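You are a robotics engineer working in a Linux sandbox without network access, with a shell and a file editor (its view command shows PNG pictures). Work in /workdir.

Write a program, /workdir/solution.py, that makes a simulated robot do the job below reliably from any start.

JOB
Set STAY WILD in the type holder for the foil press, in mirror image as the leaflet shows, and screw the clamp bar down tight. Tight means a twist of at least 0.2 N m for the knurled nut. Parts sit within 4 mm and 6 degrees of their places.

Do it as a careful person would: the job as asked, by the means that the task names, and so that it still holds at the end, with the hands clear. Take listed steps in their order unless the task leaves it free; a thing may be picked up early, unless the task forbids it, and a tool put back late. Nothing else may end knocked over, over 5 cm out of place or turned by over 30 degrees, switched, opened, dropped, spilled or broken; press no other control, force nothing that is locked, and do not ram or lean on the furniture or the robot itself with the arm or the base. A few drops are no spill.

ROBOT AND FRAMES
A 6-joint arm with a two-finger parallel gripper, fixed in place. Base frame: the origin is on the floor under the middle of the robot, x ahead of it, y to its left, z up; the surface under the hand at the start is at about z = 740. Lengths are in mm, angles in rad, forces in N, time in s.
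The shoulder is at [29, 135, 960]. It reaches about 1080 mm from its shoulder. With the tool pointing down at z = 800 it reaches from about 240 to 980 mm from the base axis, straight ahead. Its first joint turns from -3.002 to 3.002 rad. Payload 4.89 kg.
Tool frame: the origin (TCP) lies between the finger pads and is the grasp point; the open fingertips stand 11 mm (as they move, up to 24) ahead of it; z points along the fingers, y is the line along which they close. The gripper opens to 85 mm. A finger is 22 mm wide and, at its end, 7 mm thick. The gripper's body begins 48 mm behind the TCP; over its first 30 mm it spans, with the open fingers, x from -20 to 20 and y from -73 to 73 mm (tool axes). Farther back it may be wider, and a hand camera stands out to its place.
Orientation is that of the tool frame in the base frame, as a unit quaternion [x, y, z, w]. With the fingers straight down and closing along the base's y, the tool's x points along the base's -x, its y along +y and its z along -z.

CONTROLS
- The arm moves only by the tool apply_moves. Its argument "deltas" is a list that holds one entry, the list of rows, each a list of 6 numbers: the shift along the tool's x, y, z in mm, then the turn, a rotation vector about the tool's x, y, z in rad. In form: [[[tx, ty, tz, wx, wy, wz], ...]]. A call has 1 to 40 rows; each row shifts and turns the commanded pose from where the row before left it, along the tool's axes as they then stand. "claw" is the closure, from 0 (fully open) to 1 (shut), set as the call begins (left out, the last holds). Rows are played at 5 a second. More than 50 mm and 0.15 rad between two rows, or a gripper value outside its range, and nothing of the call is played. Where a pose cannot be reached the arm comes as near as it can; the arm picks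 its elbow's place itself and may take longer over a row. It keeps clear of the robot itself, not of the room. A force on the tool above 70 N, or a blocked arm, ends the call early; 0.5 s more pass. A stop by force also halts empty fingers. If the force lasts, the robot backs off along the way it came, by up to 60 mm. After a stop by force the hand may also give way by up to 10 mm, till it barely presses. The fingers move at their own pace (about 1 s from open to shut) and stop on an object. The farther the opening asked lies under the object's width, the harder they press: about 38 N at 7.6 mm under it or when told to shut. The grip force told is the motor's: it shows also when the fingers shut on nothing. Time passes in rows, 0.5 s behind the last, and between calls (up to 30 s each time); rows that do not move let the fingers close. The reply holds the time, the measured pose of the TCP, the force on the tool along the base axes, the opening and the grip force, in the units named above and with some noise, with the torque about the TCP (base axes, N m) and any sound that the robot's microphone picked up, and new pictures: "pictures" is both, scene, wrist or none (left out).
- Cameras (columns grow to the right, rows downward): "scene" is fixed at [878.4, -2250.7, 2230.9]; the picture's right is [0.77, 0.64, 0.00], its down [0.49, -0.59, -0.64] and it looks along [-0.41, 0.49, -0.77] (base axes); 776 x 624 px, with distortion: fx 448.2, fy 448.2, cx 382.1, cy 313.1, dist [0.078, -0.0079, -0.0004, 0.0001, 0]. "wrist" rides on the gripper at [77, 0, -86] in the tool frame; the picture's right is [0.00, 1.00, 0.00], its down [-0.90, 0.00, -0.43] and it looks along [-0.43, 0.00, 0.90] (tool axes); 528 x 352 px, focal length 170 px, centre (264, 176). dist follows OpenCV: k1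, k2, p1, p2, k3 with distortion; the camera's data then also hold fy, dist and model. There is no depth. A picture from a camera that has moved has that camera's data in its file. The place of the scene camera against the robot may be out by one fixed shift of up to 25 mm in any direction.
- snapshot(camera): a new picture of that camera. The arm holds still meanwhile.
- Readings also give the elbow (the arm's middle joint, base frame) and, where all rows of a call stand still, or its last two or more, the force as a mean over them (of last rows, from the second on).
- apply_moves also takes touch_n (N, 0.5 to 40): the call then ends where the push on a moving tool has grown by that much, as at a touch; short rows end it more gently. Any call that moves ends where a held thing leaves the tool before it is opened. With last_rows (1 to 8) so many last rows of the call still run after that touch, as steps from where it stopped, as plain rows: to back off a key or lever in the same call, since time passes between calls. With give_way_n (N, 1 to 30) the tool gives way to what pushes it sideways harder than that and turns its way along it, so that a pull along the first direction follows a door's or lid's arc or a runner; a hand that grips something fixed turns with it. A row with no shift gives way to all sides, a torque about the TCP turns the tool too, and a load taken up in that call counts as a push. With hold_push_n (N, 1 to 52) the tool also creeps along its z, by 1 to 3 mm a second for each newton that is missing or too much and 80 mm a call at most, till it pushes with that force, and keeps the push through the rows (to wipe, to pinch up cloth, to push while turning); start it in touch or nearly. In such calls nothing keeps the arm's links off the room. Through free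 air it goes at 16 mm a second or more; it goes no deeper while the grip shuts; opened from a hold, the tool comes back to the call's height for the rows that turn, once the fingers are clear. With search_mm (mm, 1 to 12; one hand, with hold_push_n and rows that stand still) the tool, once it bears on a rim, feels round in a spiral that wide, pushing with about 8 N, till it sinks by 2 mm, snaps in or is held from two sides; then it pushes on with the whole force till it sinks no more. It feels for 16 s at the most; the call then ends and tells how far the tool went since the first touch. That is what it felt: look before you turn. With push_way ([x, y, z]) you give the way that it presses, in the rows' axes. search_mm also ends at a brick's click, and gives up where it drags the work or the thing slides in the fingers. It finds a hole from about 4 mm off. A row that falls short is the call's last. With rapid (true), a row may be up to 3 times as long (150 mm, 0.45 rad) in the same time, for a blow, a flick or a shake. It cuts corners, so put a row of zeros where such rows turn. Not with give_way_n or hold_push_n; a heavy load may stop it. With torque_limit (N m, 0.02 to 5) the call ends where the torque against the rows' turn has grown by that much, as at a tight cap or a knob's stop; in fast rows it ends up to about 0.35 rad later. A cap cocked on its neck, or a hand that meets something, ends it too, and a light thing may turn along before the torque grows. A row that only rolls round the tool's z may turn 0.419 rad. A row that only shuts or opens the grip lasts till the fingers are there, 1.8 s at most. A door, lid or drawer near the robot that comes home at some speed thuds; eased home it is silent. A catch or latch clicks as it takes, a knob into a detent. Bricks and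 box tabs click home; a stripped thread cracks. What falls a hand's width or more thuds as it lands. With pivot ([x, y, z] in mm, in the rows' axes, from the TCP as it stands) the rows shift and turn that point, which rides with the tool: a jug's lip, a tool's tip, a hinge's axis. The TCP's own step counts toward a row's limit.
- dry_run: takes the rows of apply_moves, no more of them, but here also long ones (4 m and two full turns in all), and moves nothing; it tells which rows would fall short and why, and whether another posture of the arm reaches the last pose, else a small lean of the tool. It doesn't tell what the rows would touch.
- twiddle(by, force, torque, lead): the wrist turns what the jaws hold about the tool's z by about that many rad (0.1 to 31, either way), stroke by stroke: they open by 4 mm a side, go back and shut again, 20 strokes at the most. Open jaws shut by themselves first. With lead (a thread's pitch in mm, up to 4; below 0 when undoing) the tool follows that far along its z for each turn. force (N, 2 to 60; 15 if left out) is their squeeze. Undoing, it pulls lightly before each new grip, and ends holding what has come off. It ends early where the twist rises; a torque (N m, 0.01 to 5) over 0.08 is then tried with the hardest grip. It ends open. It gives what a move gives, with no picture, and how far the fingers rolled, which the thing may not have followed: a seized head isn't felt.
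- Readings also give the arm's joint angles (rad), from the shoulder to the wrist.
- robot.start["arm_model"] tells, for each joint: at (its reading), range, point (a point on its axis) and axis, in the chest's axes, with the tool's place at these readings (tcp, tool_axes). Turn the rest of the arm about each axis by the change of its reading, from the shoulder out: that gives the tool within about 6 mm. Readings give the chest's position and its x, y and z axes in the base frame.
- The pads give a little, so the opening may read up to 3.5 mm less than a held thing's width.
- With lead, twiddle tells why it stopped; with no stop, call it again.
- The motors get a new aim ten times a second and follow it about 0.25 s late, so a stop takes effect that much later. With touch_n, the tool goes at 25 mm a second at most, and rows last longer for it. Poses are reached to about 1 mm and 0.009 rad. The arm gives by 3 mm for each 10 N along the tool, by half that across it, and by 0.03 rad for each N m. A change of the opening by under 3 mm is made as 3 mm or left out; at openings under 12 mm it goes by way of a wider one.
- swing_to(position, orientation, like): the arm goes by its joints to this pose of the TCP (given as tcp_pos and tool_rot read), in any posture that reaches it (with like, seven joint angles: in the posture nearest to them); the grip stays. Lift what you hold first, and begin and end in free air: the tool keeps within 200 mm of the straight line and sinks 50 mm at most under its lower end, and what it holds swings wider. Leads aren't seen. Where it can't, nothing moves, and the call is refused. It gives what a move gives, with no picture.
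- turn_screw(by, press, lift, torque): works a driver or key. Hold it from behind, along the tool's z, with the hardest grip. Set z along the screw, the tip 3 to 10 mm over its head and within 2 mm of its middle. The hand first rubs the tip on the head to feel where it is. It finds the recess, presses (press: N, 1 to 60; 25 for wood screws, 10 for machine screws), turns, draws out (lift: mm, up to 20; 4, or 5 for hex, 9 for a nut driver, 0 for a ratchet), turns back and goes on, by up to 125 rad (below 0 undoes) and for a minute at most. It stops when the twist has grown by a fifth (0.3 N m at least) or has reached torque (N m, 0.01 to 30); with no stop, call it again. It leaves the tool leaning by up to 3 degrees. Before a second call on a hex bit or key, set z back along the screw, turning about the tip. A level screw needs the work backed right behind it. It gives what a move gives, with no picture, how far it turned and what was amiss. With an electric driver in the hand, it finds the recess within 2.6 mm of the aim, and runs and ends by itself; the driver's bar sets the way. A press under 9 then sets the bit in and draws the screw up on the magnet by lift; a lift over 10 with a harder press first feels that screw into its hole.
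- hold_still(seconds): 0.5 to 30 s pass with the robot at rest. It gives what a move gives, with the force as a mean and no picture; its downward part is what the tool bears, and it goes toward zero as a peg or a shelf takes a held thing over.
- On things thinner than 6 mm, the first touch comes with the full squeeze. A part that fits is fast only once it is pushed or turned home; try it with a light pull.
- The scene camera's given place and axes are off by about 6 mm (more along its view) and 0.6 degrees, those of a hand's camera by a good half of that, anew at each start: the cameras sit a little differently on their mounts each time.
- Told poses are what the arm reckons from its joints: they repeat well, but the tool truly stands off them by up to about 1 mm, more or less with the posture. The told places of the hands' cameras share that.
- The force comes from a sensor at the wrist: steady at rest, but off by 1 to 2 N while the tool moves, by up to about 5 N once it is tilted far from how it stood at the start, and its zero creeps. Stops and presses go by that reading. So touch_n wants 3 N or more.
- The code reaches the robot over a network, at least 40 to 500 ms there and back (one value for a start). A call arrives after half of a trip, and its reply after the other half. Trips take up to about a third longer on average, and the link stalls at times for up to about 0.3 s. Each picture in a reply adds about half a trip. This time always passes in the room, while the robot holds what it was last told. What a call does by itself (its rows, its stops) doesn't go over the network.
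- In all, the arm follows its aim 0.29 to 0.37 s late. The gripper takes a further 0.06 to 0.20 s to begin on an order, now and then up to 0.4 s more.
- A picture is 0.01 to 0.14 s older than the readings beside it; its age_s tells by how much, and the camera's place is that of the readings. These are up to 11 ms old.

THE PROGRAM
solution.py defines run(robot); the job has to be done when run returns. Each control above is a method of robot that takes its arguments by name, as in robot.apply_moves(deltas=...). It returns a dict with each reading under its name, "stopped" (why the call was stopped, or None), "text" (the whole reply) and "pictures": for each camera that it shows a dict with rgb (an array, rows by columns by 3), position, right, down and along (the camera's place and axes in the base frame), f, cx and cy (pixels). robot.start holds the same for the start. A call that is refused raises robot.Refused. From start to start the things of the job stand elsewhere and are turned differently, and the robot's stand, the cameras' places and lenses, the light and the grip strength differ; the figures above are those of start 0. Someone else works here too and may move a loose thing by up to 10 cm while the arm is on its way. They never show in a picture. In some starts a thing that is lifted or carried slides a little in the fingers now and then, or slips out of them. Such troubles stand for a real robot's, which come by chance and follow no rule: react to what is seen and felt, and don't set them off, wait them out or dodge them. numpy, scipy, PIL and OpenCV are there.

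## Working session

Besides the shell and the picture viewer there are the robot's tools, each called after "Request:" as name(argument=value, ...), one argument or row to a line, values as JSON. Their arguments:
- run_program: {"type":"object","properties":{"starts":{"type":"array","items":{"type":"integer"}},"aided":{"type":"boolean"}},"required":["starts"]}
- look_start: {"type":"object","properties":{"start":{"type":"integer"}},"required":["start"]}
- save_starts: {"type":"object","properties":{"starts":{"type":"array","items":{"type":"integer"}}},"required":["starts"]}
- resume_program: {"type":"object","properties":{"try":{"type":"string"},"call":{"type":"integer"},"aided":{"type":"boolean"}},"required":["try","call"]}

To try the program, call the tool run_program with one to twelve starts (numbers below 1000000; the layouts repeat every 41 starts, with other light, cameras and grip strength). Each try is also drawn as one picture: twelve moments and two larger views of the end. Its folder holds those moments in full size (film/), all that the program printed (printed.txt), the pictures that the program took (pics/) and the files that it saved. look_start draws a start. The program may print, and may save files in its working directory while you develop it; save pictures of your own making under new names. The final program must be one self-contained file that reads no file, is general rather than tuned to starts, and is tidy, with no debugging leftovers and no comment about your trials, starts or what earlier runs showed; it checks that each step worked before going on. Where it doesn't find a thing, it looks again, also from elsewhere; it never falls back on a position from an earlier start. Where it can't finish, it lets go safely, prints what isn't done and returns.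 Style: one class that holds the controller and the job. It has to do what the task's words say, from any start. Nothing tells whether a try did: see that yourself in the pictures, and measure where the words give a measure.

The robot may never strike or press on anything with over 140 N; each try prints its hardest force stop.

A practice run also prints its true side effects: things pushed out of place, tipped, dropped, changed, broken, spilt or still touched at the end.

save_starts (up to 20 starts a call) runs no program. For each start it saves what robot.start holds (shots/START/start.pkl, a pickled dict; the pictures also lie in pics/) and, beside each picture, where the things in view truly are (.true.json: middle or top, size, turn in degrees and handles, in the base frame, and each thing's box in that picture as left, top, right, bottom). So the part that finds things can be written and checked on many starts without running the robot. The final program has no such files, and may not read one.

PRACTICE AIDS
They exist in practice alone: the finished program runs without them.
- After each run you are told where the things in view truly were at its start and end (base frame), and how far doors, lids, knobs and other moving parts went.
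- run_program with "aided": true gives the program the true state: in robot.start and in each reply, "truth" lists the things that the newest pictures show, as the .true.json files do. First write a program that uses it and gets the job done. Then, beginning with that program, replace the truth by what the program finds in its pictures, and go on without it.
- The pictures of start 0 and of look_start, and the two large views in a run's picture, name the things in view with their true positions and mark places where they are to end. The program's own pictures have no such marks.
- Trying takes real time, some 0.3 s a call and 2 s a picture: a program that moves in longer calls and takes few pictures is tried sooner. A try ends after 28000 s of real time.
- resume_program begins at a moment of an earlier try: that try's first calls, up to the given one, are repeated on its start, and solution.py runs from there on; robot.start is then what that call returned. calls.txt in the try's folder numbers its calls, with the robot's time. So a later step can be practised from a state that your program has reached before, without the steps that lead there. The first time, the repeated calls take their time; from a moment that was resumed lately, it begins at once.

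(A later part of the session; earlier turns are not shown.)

```bash
cd /workdir; cat shots/16/pics/000_wrist.true.json; python3 -c "
import json,pickle,numpy as np,cv2
ims=[]
for s in range(0,30):
    d=pickle.load(open(f'shots/{s}/start.pkl','rb'))
    im=d['pictures']['wrist']['rgb'].copy()
    cv2.putText(im,str(s),(5,25),0,0.8,(255,255,0),2)
    ims.append(im)
    T={}
    for c in ('scene','wrist'):
        for t in json.load(open(f'shots/{s}/pics/000_{c}.true.json'))['things']:
            if 'tilt' not in t: print('NOTILT',t); continue
            T[(t['name'],tuple(t['centre']))]=t
    if s>15: print(s, d['tcp_pos'], [(t['name'].replace(' type block','').replace('letter ',''),t['tilt']) for t in T.values() if t['tilt']], [(t['name'],t['centre'],t['yaw']) for t in T.values() if t['name'] in ('type holder','foil type leaflet','type board','clamp bar')], set(t['name'] for t in T.values())-{'type holder','foil type leaflet','type board','clamp bar','clamp bar board','knurled nut','star type block'}-{f'letter {c} type block' for c in 'staywild'})
for k in range(3):
    m=np.vstack([np.hstack(ims[k*9+i*3:k*9+i*3+3]) for i in range(3)])
    cv2.imwrite(f'dev/m{k}.png',m[:,:,::-1])
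ims=[]
for s in range(0,12):
    d=pickle.load(open(f'shots/{s}/start.pkl','rb'))
    p=d['pictures']['scene']
    q=np.array([500,600,760])-p['position']
    u=p['cx']+p['f']*q@p['right']/(q@p['along']);v=p['cy']+p['f']*q@p['down']/(q@p['along'])
    im=cv2.getRectSubPix(p['rgb'],(180,160),(float(u),float(v)))
    ims.append(cv2.resize(im,None,fx=2.5,fy=2.5,interpolation=cv2.INTER_CUBIC))
m=np.vstack([np.hstack(ims[i*4:i*4+4]) for i in range(3)])
cv2.imwrite('dev/ms.png',m[:,:,::-1])
"
```

```text
{"time_s": 0.0, "things": [{"name": "type holder", "centre": [468.0, 517.0, 761.0], "size": [260.0, 70.0, 43.0], "yaw": 98.0, "tilt": 0, "foot_top_z": [740.0, 783.0], "box": [194, 261, 279, 287]}, {"name": "letter s type block", "centre": [398.0, 713.0, 758.0], "size": [19.0, 36.0, 23.0], "yaw": 85.0, "tilt": 28, "foot_top_z": [739.0, 777.0], "box": [295, 255, 306, 268]}, {"name": "letter t type block", "centre": [658.0, 219.0, 760.0], "size": [20.0, 36.0, 23.0], "yaw": -144.0, "tilt": 0, "foot_top_z": [748.0, 771.0]}, {"name": "letter a type block", "centre": [570.0, 341.0, 760.0], "size": [23.0, 36.0, 23.0], "yaw": -58.0, "tilt": 0, "foot_top_z": [748.0, 771.0], "box": [181, 290, 195, 302]}, {"name": "letter y type block", "centre": [157.0, 711.0, 760.0], "size": [22.0, 36.0, 23.0], "yaw": 5.0, "tilt": 0, "foot_top_z": [748.0, 771.0], "box": [302, 187, 318, 200]}, {"name": "star type block", "centre": [318.0, 638.0, 760.0], "size": [25.0, 36.0, 23.0], "yaw": -64.0, "tilt": 0, "foot_top_z": [748.0, 771.0], "box": [270, 234, 284, 249]}, {"name": "letter w type block", "centre": [186.0, 803.0, 760.0], "size": [30.0, 36.0, 23.0], "yaw": 54.0, "tilt": 0, "foot_top_z": [748.0, 771.0], "box": [335, 193, 354, 212]}, {"name": "letter i type block", "centre": [611.0, 284.0, 760.0], "size":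 [13.0, 36.0, 23.0], "yaw": -51.0, "tilt": 0, "foot_top_z": [748.0, 771.0], "box": [172, 297, 180, 306]}, {"name": "letter l type block", "centre": [365.0, 782.0, 748.0], "size": [17.0, 36.0, 23.0], "yaw": -67.0, "tilt": 90, "foot_top_z": [740.0, 757.0], "box": [317, 245, 332, 256]}, {"name": "letter d type block", "centre": [220.0, 584.0, 756.0], "size": [21.0, 36.0, 23.0], "yaw": 138.0, "tilt": 16, "foot_top_z": [740.0, 773.0], "box": [250, 205, 266, 222]}, {"name": "clamp bar", "centre": [728.0, 344.0, 760.0], "size": [252.0, 25.0, 8.0], "yaw": -54.0, "tilt": 0, "foot_top_z": [756.0, 764.0], "box": [182, 317, 199, 330]}, {"name": "knurled nut", "centre": [698.0, 182.0, 758.0], "size": [25.0, 25.0, 21.0], "yaw": 20.0, "tilt": 0, "foot_top_z": [748.0, 769.0]}, {"name": "knurled nut", "centre": [744.0, 250.0, 758.0], "size": [25.0, 25.0, 21.0], "yaw": -35.0, "tilt": 0, "foot_top_z": [748.0, 769.0]}, {"name": "type board", "centre": [243.0, 729.0, 744.0], "size": [260.0, 200.0, 8.0], "yaw": -49.0, "tilt": 0, "foot_top_z": [740.0, 748.0], "box": [252, 162, 373, 260]}, {"name": "small yellow t-shirt", "centre": [-8.0, 922.0, 775.0], "corners": [[111.0, 874.0, 754.0], [94.0, 960.0, 746.0], [-126.0, 940.0, 751.0], [-115.0, 886.0, 748.0]], "top_z": 853.0, "own_corners": [[-58.0, 862.0, 745.0], [-14.0, 921.0, 745.0], [99.0, 887.0, 745.0], [-100.0, 937.0, 745.0]], "lies_open": 0.21, "neck": [69.0, 965.0, 749.0], "box": [373, 52, 511, 177]}]}NOTILT {'name': 'small yellow t-shirt', 'centre': [-8.0, 922.0, 775.0], 'corners': [[111.0, 874.0, 754.0], [94.0, 960.0, 746.0], [-126.0, 940.0, 751.0], [-115.0, 886.0, 748.0]], 'top_z': 853.0, 'own_corners': [[-58.0, 862.0, 745.0], [-14.0, 921.0, 745.0], [99.0, 887.0, 745.0], [-100.0, 937.0, 745.0]], 'lies_open': 0.21, 'neck': [69.0, 965.0,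 749.0], 'box': [484, 94, 518, 115]}
NOTILT {'name': 'small yellow t-shirt', 'centre': [-8.0, 922.0, 775.0], 'corners': [[111.0, 874.0, 754.0], [94.0, 960.0, 746.0], [-126.0, 940.0, 751.0], [-115.0, 886.0, 748.0]], 'top_z': 853.0, 'own_corners': [[-58.0, 862.0, 745.0], [-14.0, 921.0, 745.0], [99.0, 887.0, 745.0], [-100.0, 937.0, 745.0]], 'lies_open': 0.21, 'neck': [69.0, 965.0, 749.0], 'box': [373, 52, 511, 177]}
16 [18.0, 595.6, 1029.4] [('s', 28), ('l', 90), ('d', 16)] [('type holder', [468.0, 517.0, 761.0], 98.0), ('clamp bar', [728.0, 344.0, 760.0], -54.0), ('type board', [243.0, 729.0, 744.0], -49.0)] set()
17 [553.9, 84.7, 1036.0] [('y', 25)] [('type holder', [603.0, 472.0, 761.0], -143.0), ('clamp bar', [856.0, 352.0, 760.0], -54.0)] set()
18 [174.4, 551.1, 1076.4] [('s', 90), ('star', 90)] [('type holder', [609.0, 539.0, 761.0], -177.0), ('clamp bar', [884.0, 388.0, 760.0], -46.0)] set()
19 [544.6, 132.3, 983.5] [] [('type holder', [547.0, 487.0, 761.0], -34.0), ('clamp bar', [806.0, 330.0, 760.0], -36.0)] set()
20 [320.6, 552.4, 1021.2] [('l', 90)] [('type holder', [487.0, 511.0, 761.0], -152.0), ('clamp bar', [745.0, 392.0, 760.0], -45.0), ('type board', [256.0, 750.0, 744.0], -43.0), ('foil type leaflet', [645.0, 752.0, 873.0], -35.0)] set()
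NOTILT {'name': 'small yellow t-shirt', 'centre': [62.0, 922.0, 775.0], 'corners': [[182.0, 874.0, 754.0], [165.0, 960.0, 746.0], [-55.0, 940.0, 751.0], [-44.0, 886.0, 748.0]], 'top_z': 853.0, 'own_corners': [[12.0, 862.0, 745.0], [57.0, 921.0, 745.0], [170.0, 887.0, 745.0], [-29.0, 938.0, 745.0]], 'lies_open': 0.21, 'neck': [140.0, 965.0, 749.0], 'box': [37, 354, 96, 382]}
NOTILT {'name': 'small yellow t-shirt', 'centre': [62.0, 922.0, 775.0], 'corners': [[182.0, 874.0, 754.0], [165.0, 960.0, 746.0], [-55.0, 940.0, 751.0], [-44.0, 886.0, 748.0]], 'top_z': 853.0, 'own_corners': [[12.0, 862.0, 745.0], [57.0, 921.0, 745.0], [170.0, 887.0, 745.0], [-29.0, 938.0, 745.0]], 'lies_open': 0.21, 'neck': [140.0, 965.0, 749.0], 'box': [399, 0, 528, 147]}
21 [171.3, 579.9, 1011.0] [('y', 20)] [('type holder', [487.0, 494.0, 761.0], -99.0), ('clamp bar', [777.0, 378.0, 760.0], -43.0), ('type board', [305.0, 730.0, 744.0], -45.0)] set()
NOTILT {'name': 'small yellow t-shirt', 'centre': [133.0, 922.0, 775.0], 'corners': [[253.0, 874.0, 754.0], [236.0, 960.0, 746.0], [15.0, 940.0, 751.0], [27.0, 886.0, 748.0]], 'top_z': 853.0, 'own_corners': [[83.0, 862.0, 745.0], [127.0, 921.0, 745.0], [241.0, 887.0, 745.0], [42.0, 938.0, 745.0]], 'lies_open': 0.21, 'neck': [211.0, 965.0, 749.0], 'box': [419, 87, 444, 106]}
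NOTILT {'name': 'small yellow t-shirt', 'centre': [133.0, 922.0, 775.0], 'corners': [[253.0, 874.0, 754.0], [236.0, 960.0, 746.0], [15.0, 940.0, 751.0], [27.0, 886.0, 748.0]], 'top_z': 853.0, 'own_corners': [[83.0, 862.0, 745.0], [127.0, 921.0, 745.0], [241.0, 887.0, 745.0], [42.0, 938.0, 745.0]], 'lies_open': 0.21, 'neck': [211.0, 965.0, 749.0], 'box': [354, 79, 459, 180]}
22 [120.5, 605.0, 1079.5] [] [('type holder', [579.0, 528.0, 761.0], -100.0), ('clamp bar', [863.0, 334.0, 760.0], -48.0), ('type board', [364.0, 718.0, 744.0], -47.0)] set()
23 [317.7, 332.6, 1081.5] [('y', 90), ('star', 19), ('l', 18)] [('type holder', [529.0, 519.0, 761.0], -47.0), ('clamp bar', [817.0, 398.0, 760.0], -43.0)] set()
24 [198.6, 390.8, 1092.7] [('w', 20), ('d', 23)] [('type holder', [660.0, 508.0, 761.0], 121.0), ('clamp bar', [887.0, 321.0, 760.0], -45.0)] set()
25 [445.8, 232.8, 997.2] [('d', 18)] [('type holder', [553.0, 430.0, 761.0], -125.0), ('clamp bar', [865.0, 284.0, 760.0], -49.0)] set()
26 [629.1, 59.1, 997.5] [('star', 24), ('w', 18)] [('type holder', [480.0, 461.0, 761.0], 68.0), ('clamp bar', [722.0, 327.0, 760.0], -41.0)] set()
27 [546.9, 56.7, 1050.8] [('s', 90)] [('type holder', [567.0, 544.0, 761.0], 65.0), ('clamp bar', [784.0, 427.0, 760.0], -44.0)] set()
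28 [9.0, 456.6, 1046.9] [('y', 24)] [('type holder', [503.0, 572.0, 761.0], 67.0), ('clamp bar', [781.0, 427.0, 760.0], -45.0)] set()
29 [229.1, 502.4, 987.1] [] [('type holder', [560.0, 588.0, 761.0], 83.0), ('clamp bar', [818.0, 473.0, 760.0], -48.0), ('type board', [330.0, 838.0, 744.0], -42.0)] set()
```

View /workdir/dev/m0.png

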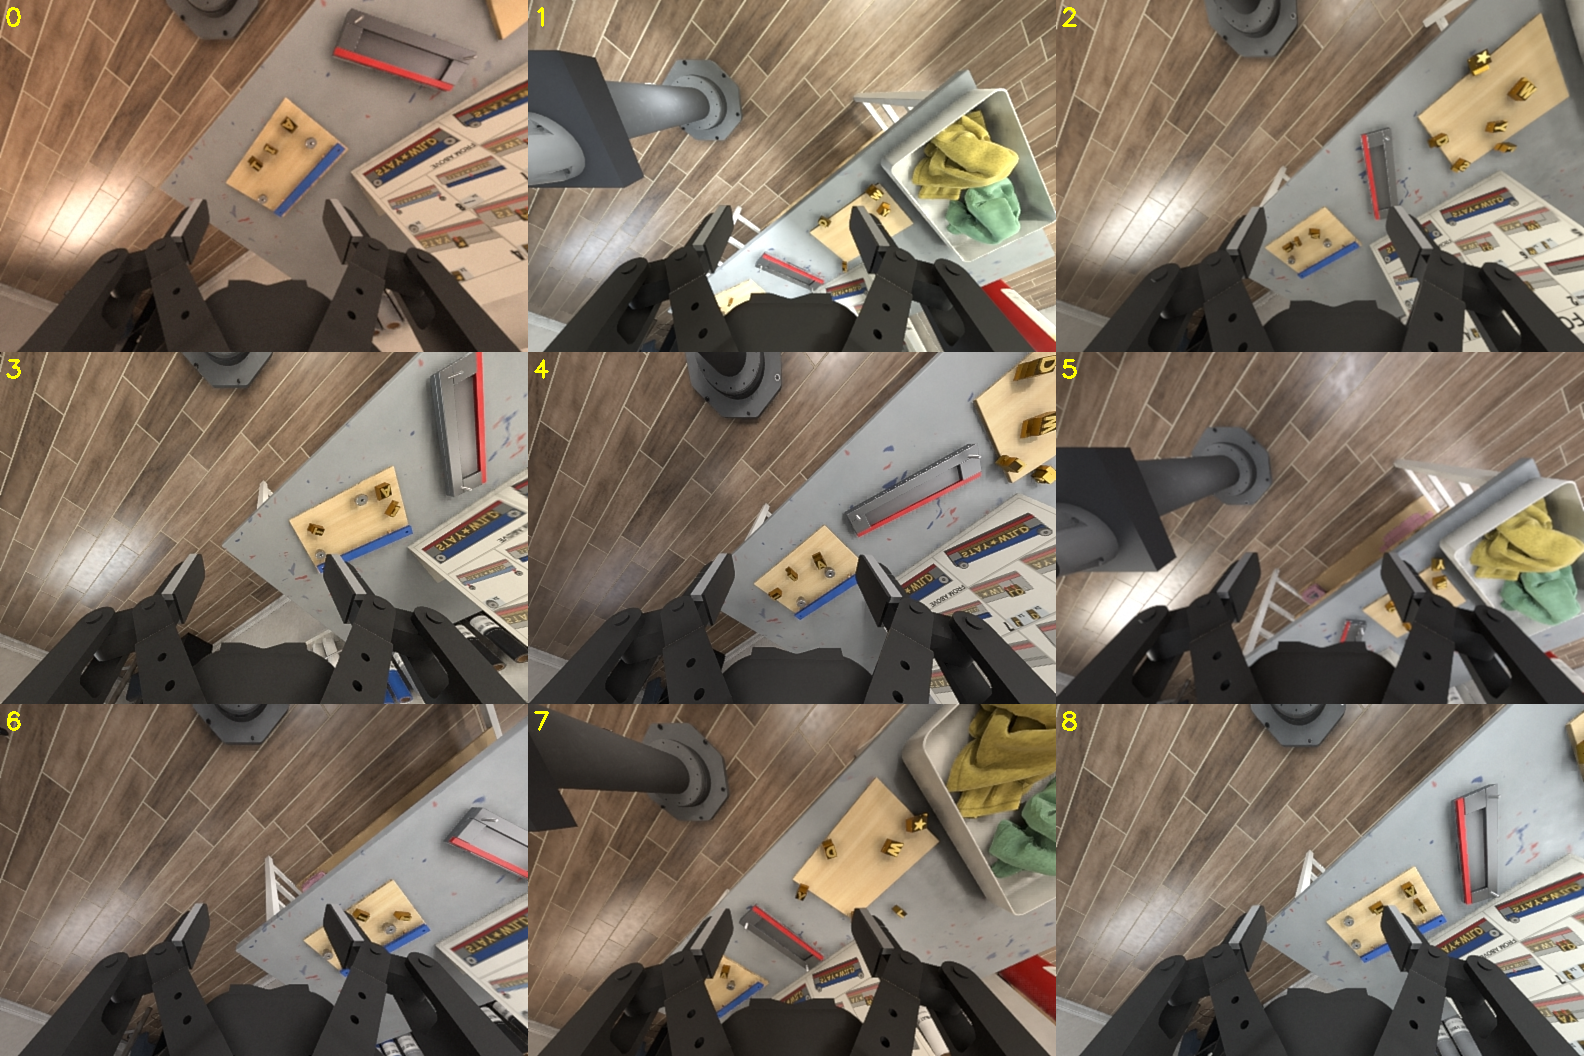

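View /workdir/dev/ms.png

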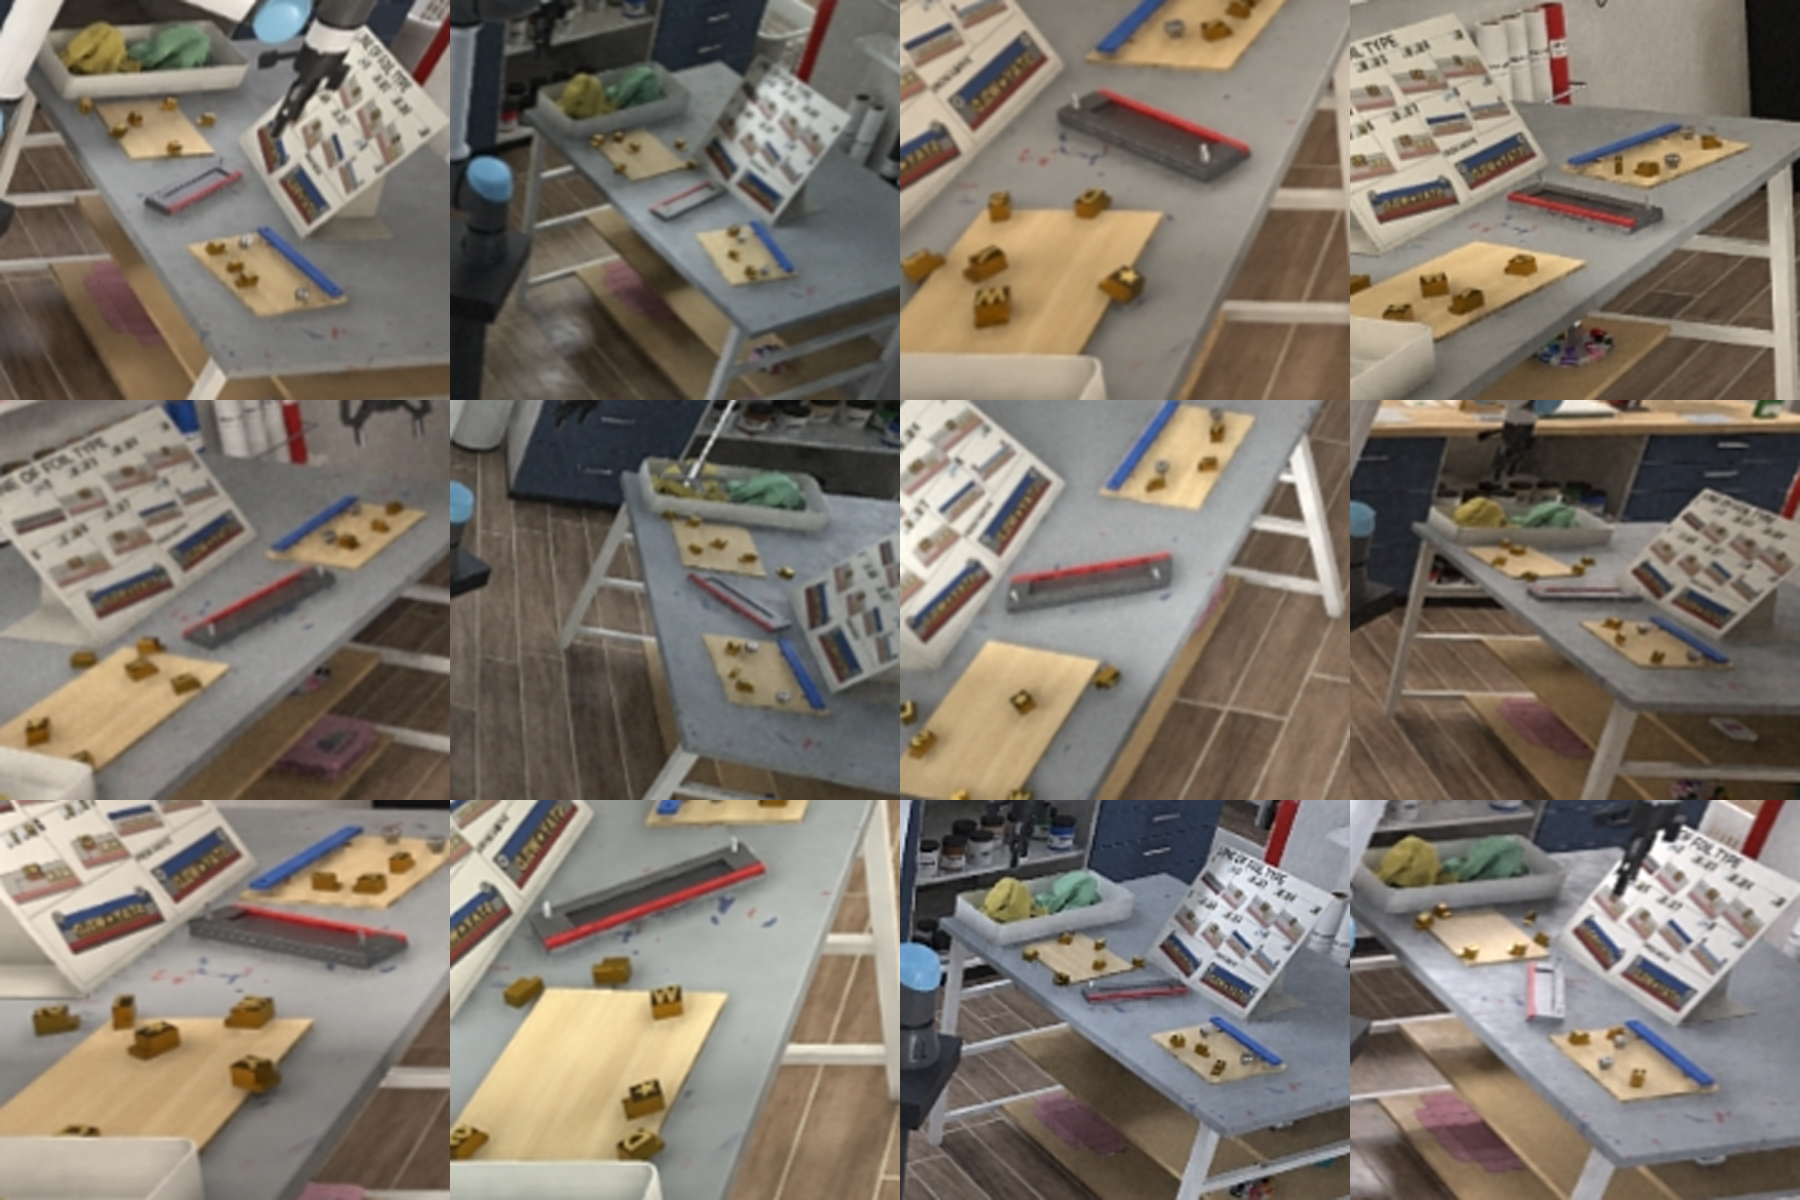

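```bash
cd /workdir; cat > dev/lib.py <<'EOF'
import numpy as np, pickle
from scipy.spatial.transform import Rotation as Rot
CAM_P=np.array([77.,0,-86]); 
_a=np.array([-0.432,0,0.9018]); _r=np.array([0,1.,0]); _d=np.cross(_a,_r)
CAM_R=np.stack([_r,_d,_a],1)
def down(yaw):
    "tool down, tool x along heading yaw (rad)"
    x=np.array([np.cos(yaw),np.sin(yaw),0]); z=np.array([0,0,-1.])
    return np.stack([x,np.cross(z,x),z],1)
class Arm:
    def __init__(s,robot):
        s.r=robot; s.last=robot.start; s.log=[]
        s.sync()
    def sync(s):
        s.p=np.array(s.last['tcp_pos'],float); s.R=Rot.from_quat(s.last['tool_rot']).as_matrix()
    def rows(s,p,R,step=45,turn=0.14):
        rv=Rot.from_matrix(s.R.T@R).as_rotvec()
        n=int(max(1,np.ceil(np.linalg.norm(p-s.p)/step),np.ceil(np.linalg.norm(rv)/turn)))
        out=[];Rc=s.R
        for i in range(n):
            out.append(list(Rc.T@((p-s.p)/n))+list(rv/n))
            Rc=Rc@Rot.from_rotvec(rv/n).as_matrix()
        return [[float(x) for x in r] for r in out]
    def go(s,p,R=None,step=45,turn=0.14,still=0,**kw):
        p=np.array(p,float); R=s.R if R is None else R
        rows=s.rows(p,R,step,turn)+[[0.]*6]*still
        while len(rows)>40:
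            k={a:b for a,b in kw.items() if a!='pictures'}
            s.r.apply_moves(deltas=[rows[:40]],**k); rows=rows[40:]
        s.last=s.r.apply_moves(deltas=[rows],**kw)
        s.sync()
        e=s.p-p
        print('go',np.round(p,1),'err',np.round(e,2),'rot',np.round(Rot.from_matrix(R.T@s.R).as_rotvec(),4),'F',s.last['wrist_force'],'w',s.last['grip_width'],'t',s.last['t'],s.last['stopped'])
        s.log.append(s.last)
        return s.last
    def cam(s,pos,target,downdir,**kw):
        a=np.array(target,float)-pos; a/=np.linalg.norm(a)
        d=np.array(downdir,float); d=d-a*(d@a); d/=np.linalg.norm(d)
        Rc=np.stack([np.cross(d,a),d,a],1)
        R=Rc@CAM_R.T
        return s.go(pos-R@CAM_P,R,pictures='wrist',still=2,**kw)
    def save(s):
        pickle.dump(s.log,open('log.pkl','wb'))
EOF
cat dev/lib.py > solution.py; cat >> solution.py <<'EOF'
def run(robot):
    A=Arm(robot)
    print(robot.start.keys())
    L=np.array([701,701,873.]); f=np.array([.7071,.7071,0]); l=np.array([-.7071,.7071,0]); z=np.array([0,0,1.])
    n=-f*np.cos(.6)+z*np.sin(.6); up=f*np.sin(.6)+z*np.cos(.6)
    A.go([439,452,1050],down(np.pi*1.25))
    A.cam(L+n*330,L,-up*-1)
    print(A.last['text'])
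    A.cam(L+n*260+up*60,L+up*60,up)
    for du in (130,50,-30):
        for dl in (-120,0,120):
            c=L+up*du+l*dl
            A.cam(c+n*175+up*30,c+up*30,up)
    A.go([480,543,1050],down(np.pi*1.25))
    A.save()
EOF
```

```text
(no output)
```

Request:
run_program(
  starts=[13],
  aided=true,
)

```text
start 13: the program ran to its end; ended at 29 s after 13 calls; force stops 0; side effects: none; picture: runs/004_start13/film.png
truly, at the start (base frame, mm): type holder middle [480.0, 543.0, 761.0], turned 44.0 degrees; letter s type block middle [412.0, 747.0, 760.0], turned -35.0 degrees; letter t type block middle [729.0, 230.0, 760.0], turned -132.0 degrees; letter a type block middle [617.0, 329.0, 760.0], turned -46.0 degrees; letter y type block middle [162.0, 720.0, 760.0], turned -153.0 degrees; star type block middle [359.0, 684.0, 760.0], turned 6.0 degrees; letter w type block middle [286.0, 726.0, 760.0], turned -177.0 degrees; letter i type block middle [641.0, 295.0, 760.0], turned -43.0 degrees; letter l type block middle [495.0, 717.0, 752.0], turned 162.0 degrees; letter d type block middle [281.0, 605.0, 760.0], turned -149.0 degrees; clamp bar middle [770.0, 366.0, 760.0], turned -42.0 degrees; knurled nut middle [699.0, 373.0, 758.0], turned 104.0 degrees; knurled nut middle [781.0, 211.0, 758.0], turned 123.0 degrees; foil type leaflet middle [701.0, 701.0, 873.0], turned -45.0 degrees; clamp bar board middle [722.0, 313.0, 748.0], turned -42.0 degrees; type board middle [288.0, 731.0, 744.0], turned -44.0 degrees
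truly, at the end (base frame, mm): type holder middle [480.0, 543.0, 761.0], turned 44.0 degrees; letter s type block middle [412.0, 747.0, 760.0], turned -35.0 degrees; letter t type block middle [729.0, 230.0, 760.0], turned -132.0 degrees; letter a type block middle [617.0, 329.0, 760.0], turned -46.0 degrees; letter y type block middle [162.0, 720.0, 760.0], turned -153.0 degrees; star type block middle [359.0, 684.0, 760.0], turned 6.0 degrees; letter w type block middle [286.0, 726.0, 760.0], turned -177.0 degrees; letter i type block middle [641.0, 295.0, 760.0], turned -43.0 degrees; letter l type block middle [495.0, 717.0, 752.0], turned 162.0 degrees; letter d type block middle [281.0, 605.0, 760.0], turned -149.0 degrees; clamp bar middle [770.0, 366.0, 760.0], turned -42.0 degrees; knurled nut middle [699.0, 373.0, 758.0], turned 104.0 degrees; knurled nut middle [781.0, 211.0, 758.0], turned 123.0 degrees; foil type leaflet middle [701.0, 701.0, 873.0], turned -45.0 degrees; type board middle [288.0, 731.0, 744.0], turned -44.0 degrees
dict_keys(['stopped', 'text', 't', 'tcp_pos', 'tool_rot', 'wrist_force', 'wrist_torque', 'grip_width', 'finger_force', 'joint angles', 'elbow', 'chest position', 'chest axes', 'truth', 'pictures', 'arm_model'])
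go [ 439.  452. 1050.] err [ 0.1 -0.5  0.2] rot [-0.0018 -0.0008 -0.0005] F [-0.2, 0.0, -0.4] w 85.0 t 2.1 None
go [ 586.   586.  1023.4] err [ 1.12  0.02 -0.21] rot [-0.0011  0.0044  0.002 ] F [0.3, 0.4, 1.1] w 85.0 t 4.5 None
t: 4.5
tcp_pos: [587.1, 586.0, 1023.2]
tool_rot: [-0.369, 0.893, 0.099, 0.237]
wrist_force: [0.3, 0.4, 1.1]
mean force: [1.06, 1.04, 1.74]
wrist_torque: [-0.14, 0.11, -0.01]
grip_width: 85.0
finger_force: 0.1
joint angles: [0.646, 0.503, 0.0, 1.457, 2.475, 1.501, -0.12]
elbow: [219.0, 129.0, 1332.1]
joints allow a turn about the tool's z of: [3.142, -2.793]
chest position: [-0.1, -0.2, 959.9]
chest axes: [[1.0, 0.0, 0.0], [0.0, 1.0, 0.0], [0.0, 0.0, 1.0]]
go [ 650.8  650.8 1033.4] err [-0.69  0.11  0.5 ] rot [ 0.0071 -0.001  -0.001 ] F [0.1, 0.2, 1.9] w 85.0 t 6.7 None
go [ 825.2  655.5 1067.9] err [-19.77  -0.86  -4.64] rot [-0.0021 -0.0031  0.0034] F [0.4, 0.4, 1.3] w 85.0 t 8.8 None
go [ 740.3  740.3 1067.9] err [ 41.28 -57.82  -3.54] rot [ 0.0007 -0.0078 -0.002 ] F [0.9, -0.1, 1.2] w 85.0 t 10.5 None
go [ 655.5  825.2 1067.9] err [  93.14 -109.07   -3.34] rot [-0.0003 -0.0103 -0.0017] F [1.0, 0.2, 1.2] w 85.0 t 12.1 None
go [ 793.2  623.5 1001.9] err [0.67 0.48 0.29] rot [-0.0063  0.0001  0.0007] F [0.2, 0.7, 1.3] w 85.0 t 14.3 None
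go [ 708.4  708.4 1001.9] err [ 0.02  0.02 -0.61] rot [ 0.0016 -0.0008 -0.0041] F [1.0, 0.2, 1.1] w 85.0 t 16.5 None
go [ 623.5  793.2 1001.9] err [ 0.28  0.57 -0.21] rot [0.0009 0.0007 0.0034] F [0.9, 0.1, 1.6] w 85.0 t 18.6 None
go [761.3 591.6 935.9] err [ 0.11 -0.18  0.01] rot [ 0.001  -0.0014  0.0007] F [0.3, 0.2, 1.4] w 85.0 t 21.4 None
go [676.4 676.4 935.9] err [-0.44 -0.24  0.11] rot [ 0.001  -0.0014  0.0007] F [1.0, 0.4, 1.3] w 85.0 t 23.5 None
go [591.6 761.3 935.9] err [-0.28  0.31 -0.09] rot [0.0009 0.0007 0.0034] F [1.0, 0.0, 1.6] w 85.0 t 25.7 None
go [ 480.  543. 1050.] err [ 1.9 -0.7  0.1] rot [ 0.0023 -0.0055 -0.005 ] F [0.0, 0.2, 0.6] w 85.0 t 28.4 None
```

```bash
cd /workdir; ls runs/004_start13 runs/004_start13/*/; cat runs/004_start13/calls.txt | cut -c1-200; python3 -c "
import cv2,glob,numpy as np
f=sorted(glob.glob('runs/004_start13/pics/*wrist.png'));print(f)
for i,n in enumerate(f): cv2.imwrite(f'dev/l{i}.png',cv2.resize(cv2.imread(n),None,fx=3,fy=3,interpolation=cv2.INTER_CUBIC))
ims=[cv2.imread(n) for n in f]
while len(ims)<12: ims.append(ims[0]*0)
cv2.imwrite('dev/m.png',np.vstack([np.hstack(ims[i*3:i*3+3]) for i in range(4)]))
"
```

```text
runs/004_start13:
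calls.txt
film
film.png
log.pkl
pics
printed.txt
solution.py

runs/004_start13/film/:
00_0s.png
01_0s.png
02_7s.png
03_7s.png
04_12s.png
05_12s.png
06_19s.png
07_19s.png
08_26s.png
09_26s.png
10_29s.png
11_29s.png

runs/004_start13/pics/:
000_scene.json
000_scene.png
000_wrist.json
000_wrist.png
002_wrist.json
002_wrist.png
003_wrist.json
003_wrist.png
005_wrist.json
005_wrist.png
006_wrist.json
006_wrist.png
007_wrist.json
007_wrist.png
009_wrist.json
009_wrist.png
010_wrist.json
010_wrist.png
011_wrist.json
011_wrist.png
013_wrist.json
013_wrist.png
014_wrist.json
014_wrist.png
015_wrist.json
015_wrist.png
1 2.1 s apply_moves
2 4.5 s apply_moves
3 6.7 s apply_moves
4 8.8 s apply_moves
5 10.5 s apply_moves
6 12.1 s apply_moves
7 14.3 s apply_moves
8 16.5 s apply_moves
9 18.6 s apply_moves
10 21.4 s apply_moves
11 23.5 s apply_moves
12 25.7 s apply_moves
13 28.4 s apply_moves
['runs/004_start13/pics/000_wrist.png', 'runs/004_start13/pics/002_wrist.png', 'runs/004_start13/pics/003_wrist.png', 'runs/004_start13/pics/005_wrist.png', 'runs/004_start13/pics/006_wrist.png', 'runs/004_start13/pics/007_wrist.png', 'runs/004_start13/pics/009_wrist.png', 'runs/004_start13/pics/010_wrist.png', 'runs/004_start13/pics/011_wrist.png', 'runs/004_start13/pics/013_wrist.png', 'runs/004_start13/pics/014_wrist.png', 'runs/004_start13/pics/015_wrist.png']
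```

View /workdir/dev/m.png

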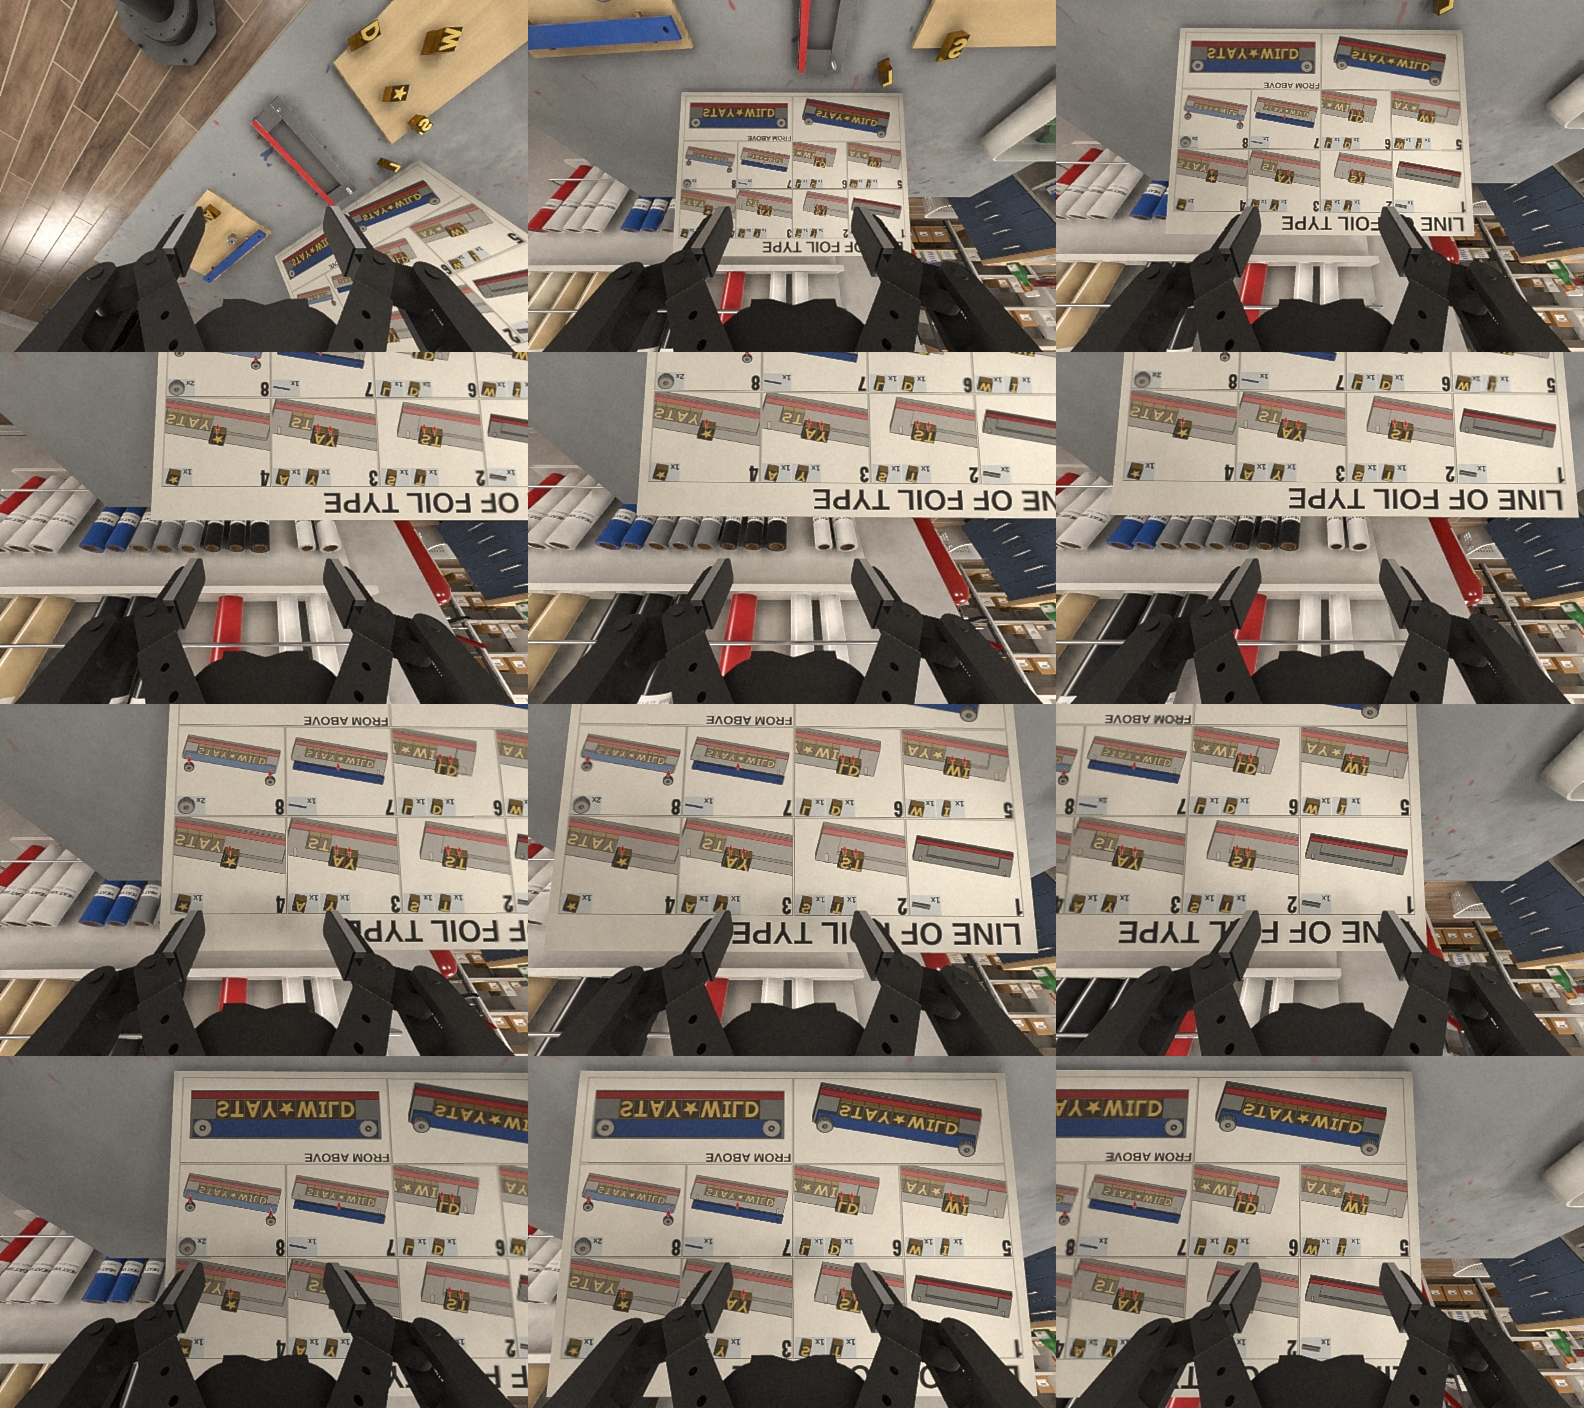

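```bash
cd /workdir; python3 -c "
import cv2,glob,numpy as np
a=cv2.imread('runs/004_start13/pics/014_wrist.png')[0:215,40:490]
b=cv2.imread('runs/004_start13/pics/010_wrist.png')[0:230,30:500]
cv2.imwrite('dev/a.png',cv2.resize(a[::-1,::-1],None,fx=4,fy=4,interpolation=cv2.INTER_CUBIC))
cv2.imwrite('dev/b.png',cv2.resize(b[::-1,::-1],None,fx=4,fy=4,interpolation=cv2.INTER_CUBIC))
"
```

```text
(no output)
```

View /workdir/dev/a.png

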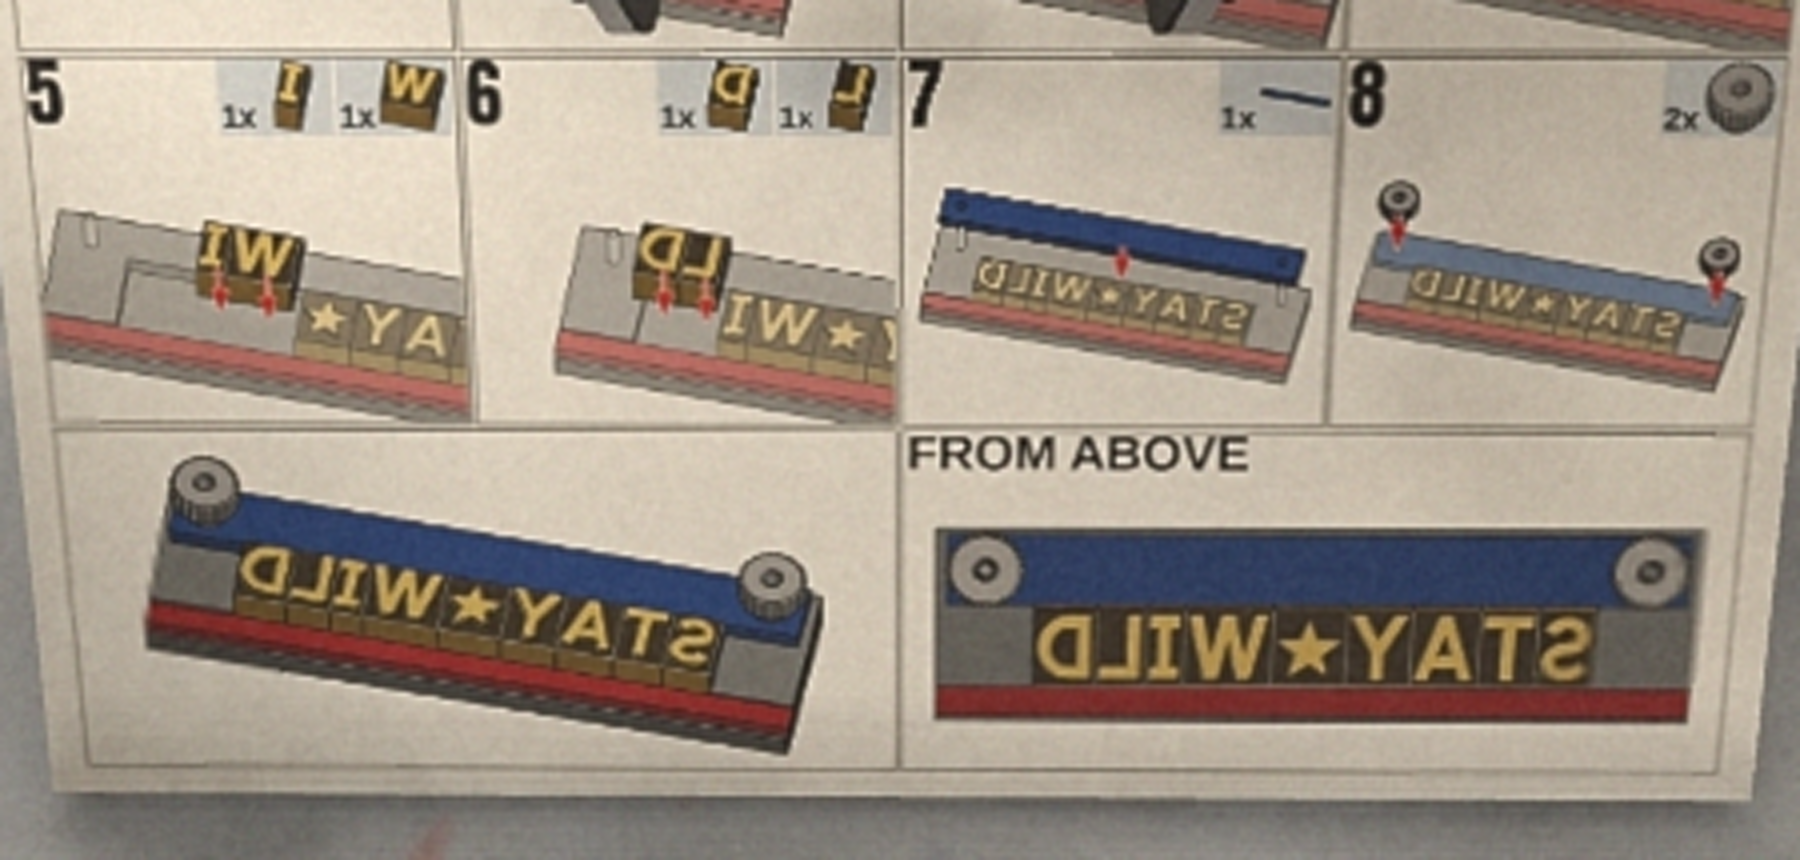

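View /workdir/runs/004_start13/film.png

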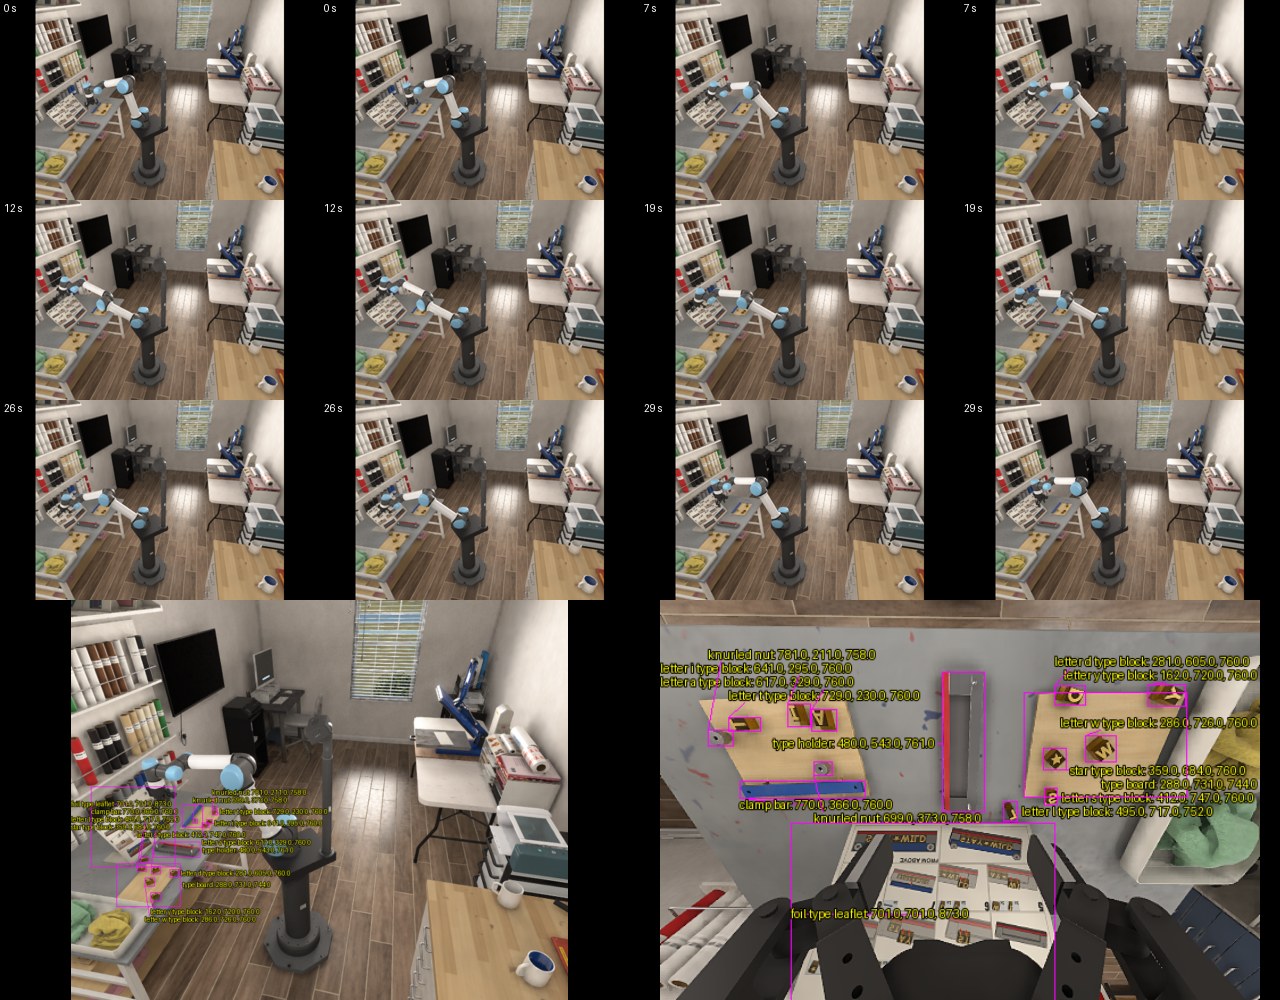

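```bash
cd /workdir; cat dev/lib.py > solution.py; cat >> solution.py <<'EOF'
def run(robot):
    A=Arm(robot)
    T={}
    for t in robot.start['truth']: T.setdefault(t['name'],t)
    for t in robot.start['truth']: print(t)
    H=np.array(T['type holder']['centre']); hy=np.radians(T['type holder']['yaw'])
    ex=np.array([np.cos(hy),np.sin(hy),0]); ey=np.array([-np.sin(hy),np.cos(hy),0]); z=np.array([0,0,1.])
    A.go([*A.p[:2],1000],down(np.pi*1.25))
    def look(c,yaw,h,back=25,tilt=0):
        R=down(yaw)@Rot.from_rotvec([0,tilt,0]).as_matrix()
        d=R@np.array([-back/120,0,1.])
        cam=np.array(c)-d*h
        A.go(cam-R@CAM_P,R,pictures='wrist',still=2)
    base=np.pi*1.25
    def near(a): return base+(a-base+np.pi)%(2*np.pi)-np.pi
    top=H.copy(); top[2]=760
    look(top,near(hy+np.pi/2),200)
    for a in (hy+np.pi/2,hy-np.pi/2):
        A.go([*top[:2],900],down(base))
        for s in (0,-100,100):
            look(top+ex*s,near(a),140)
        for s in (0,-90):
            look(top+ex*s,near(a),140,back=70,tilt=-0.5)
    A.go([*top[:2],900],down(base))
    look(top-ex*110,near(hy+np.pi),130,back=70,tilt=-0.5)
    look(top-ex*90,near(hy+np.pi),135)
    for t in robot.start['truth']:
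        if 'block' in t['name'] or 'nut' in t['name'] or t['name']=='clamp bar':
            c=np.array(t['centre']); c[2]=t['foot_top_z'][1]
            A.go([*A.p[:2],880])
            A.go([c[0]-20,c[1]-20,880],down(base))
            print(t['name'])
            look(c,base,125)
            look(c,base,130,back=70,tilt=-0.4)
    A.go([*A.p[:2],900])
    A.save()
EOF
```

```text
(no output)
```

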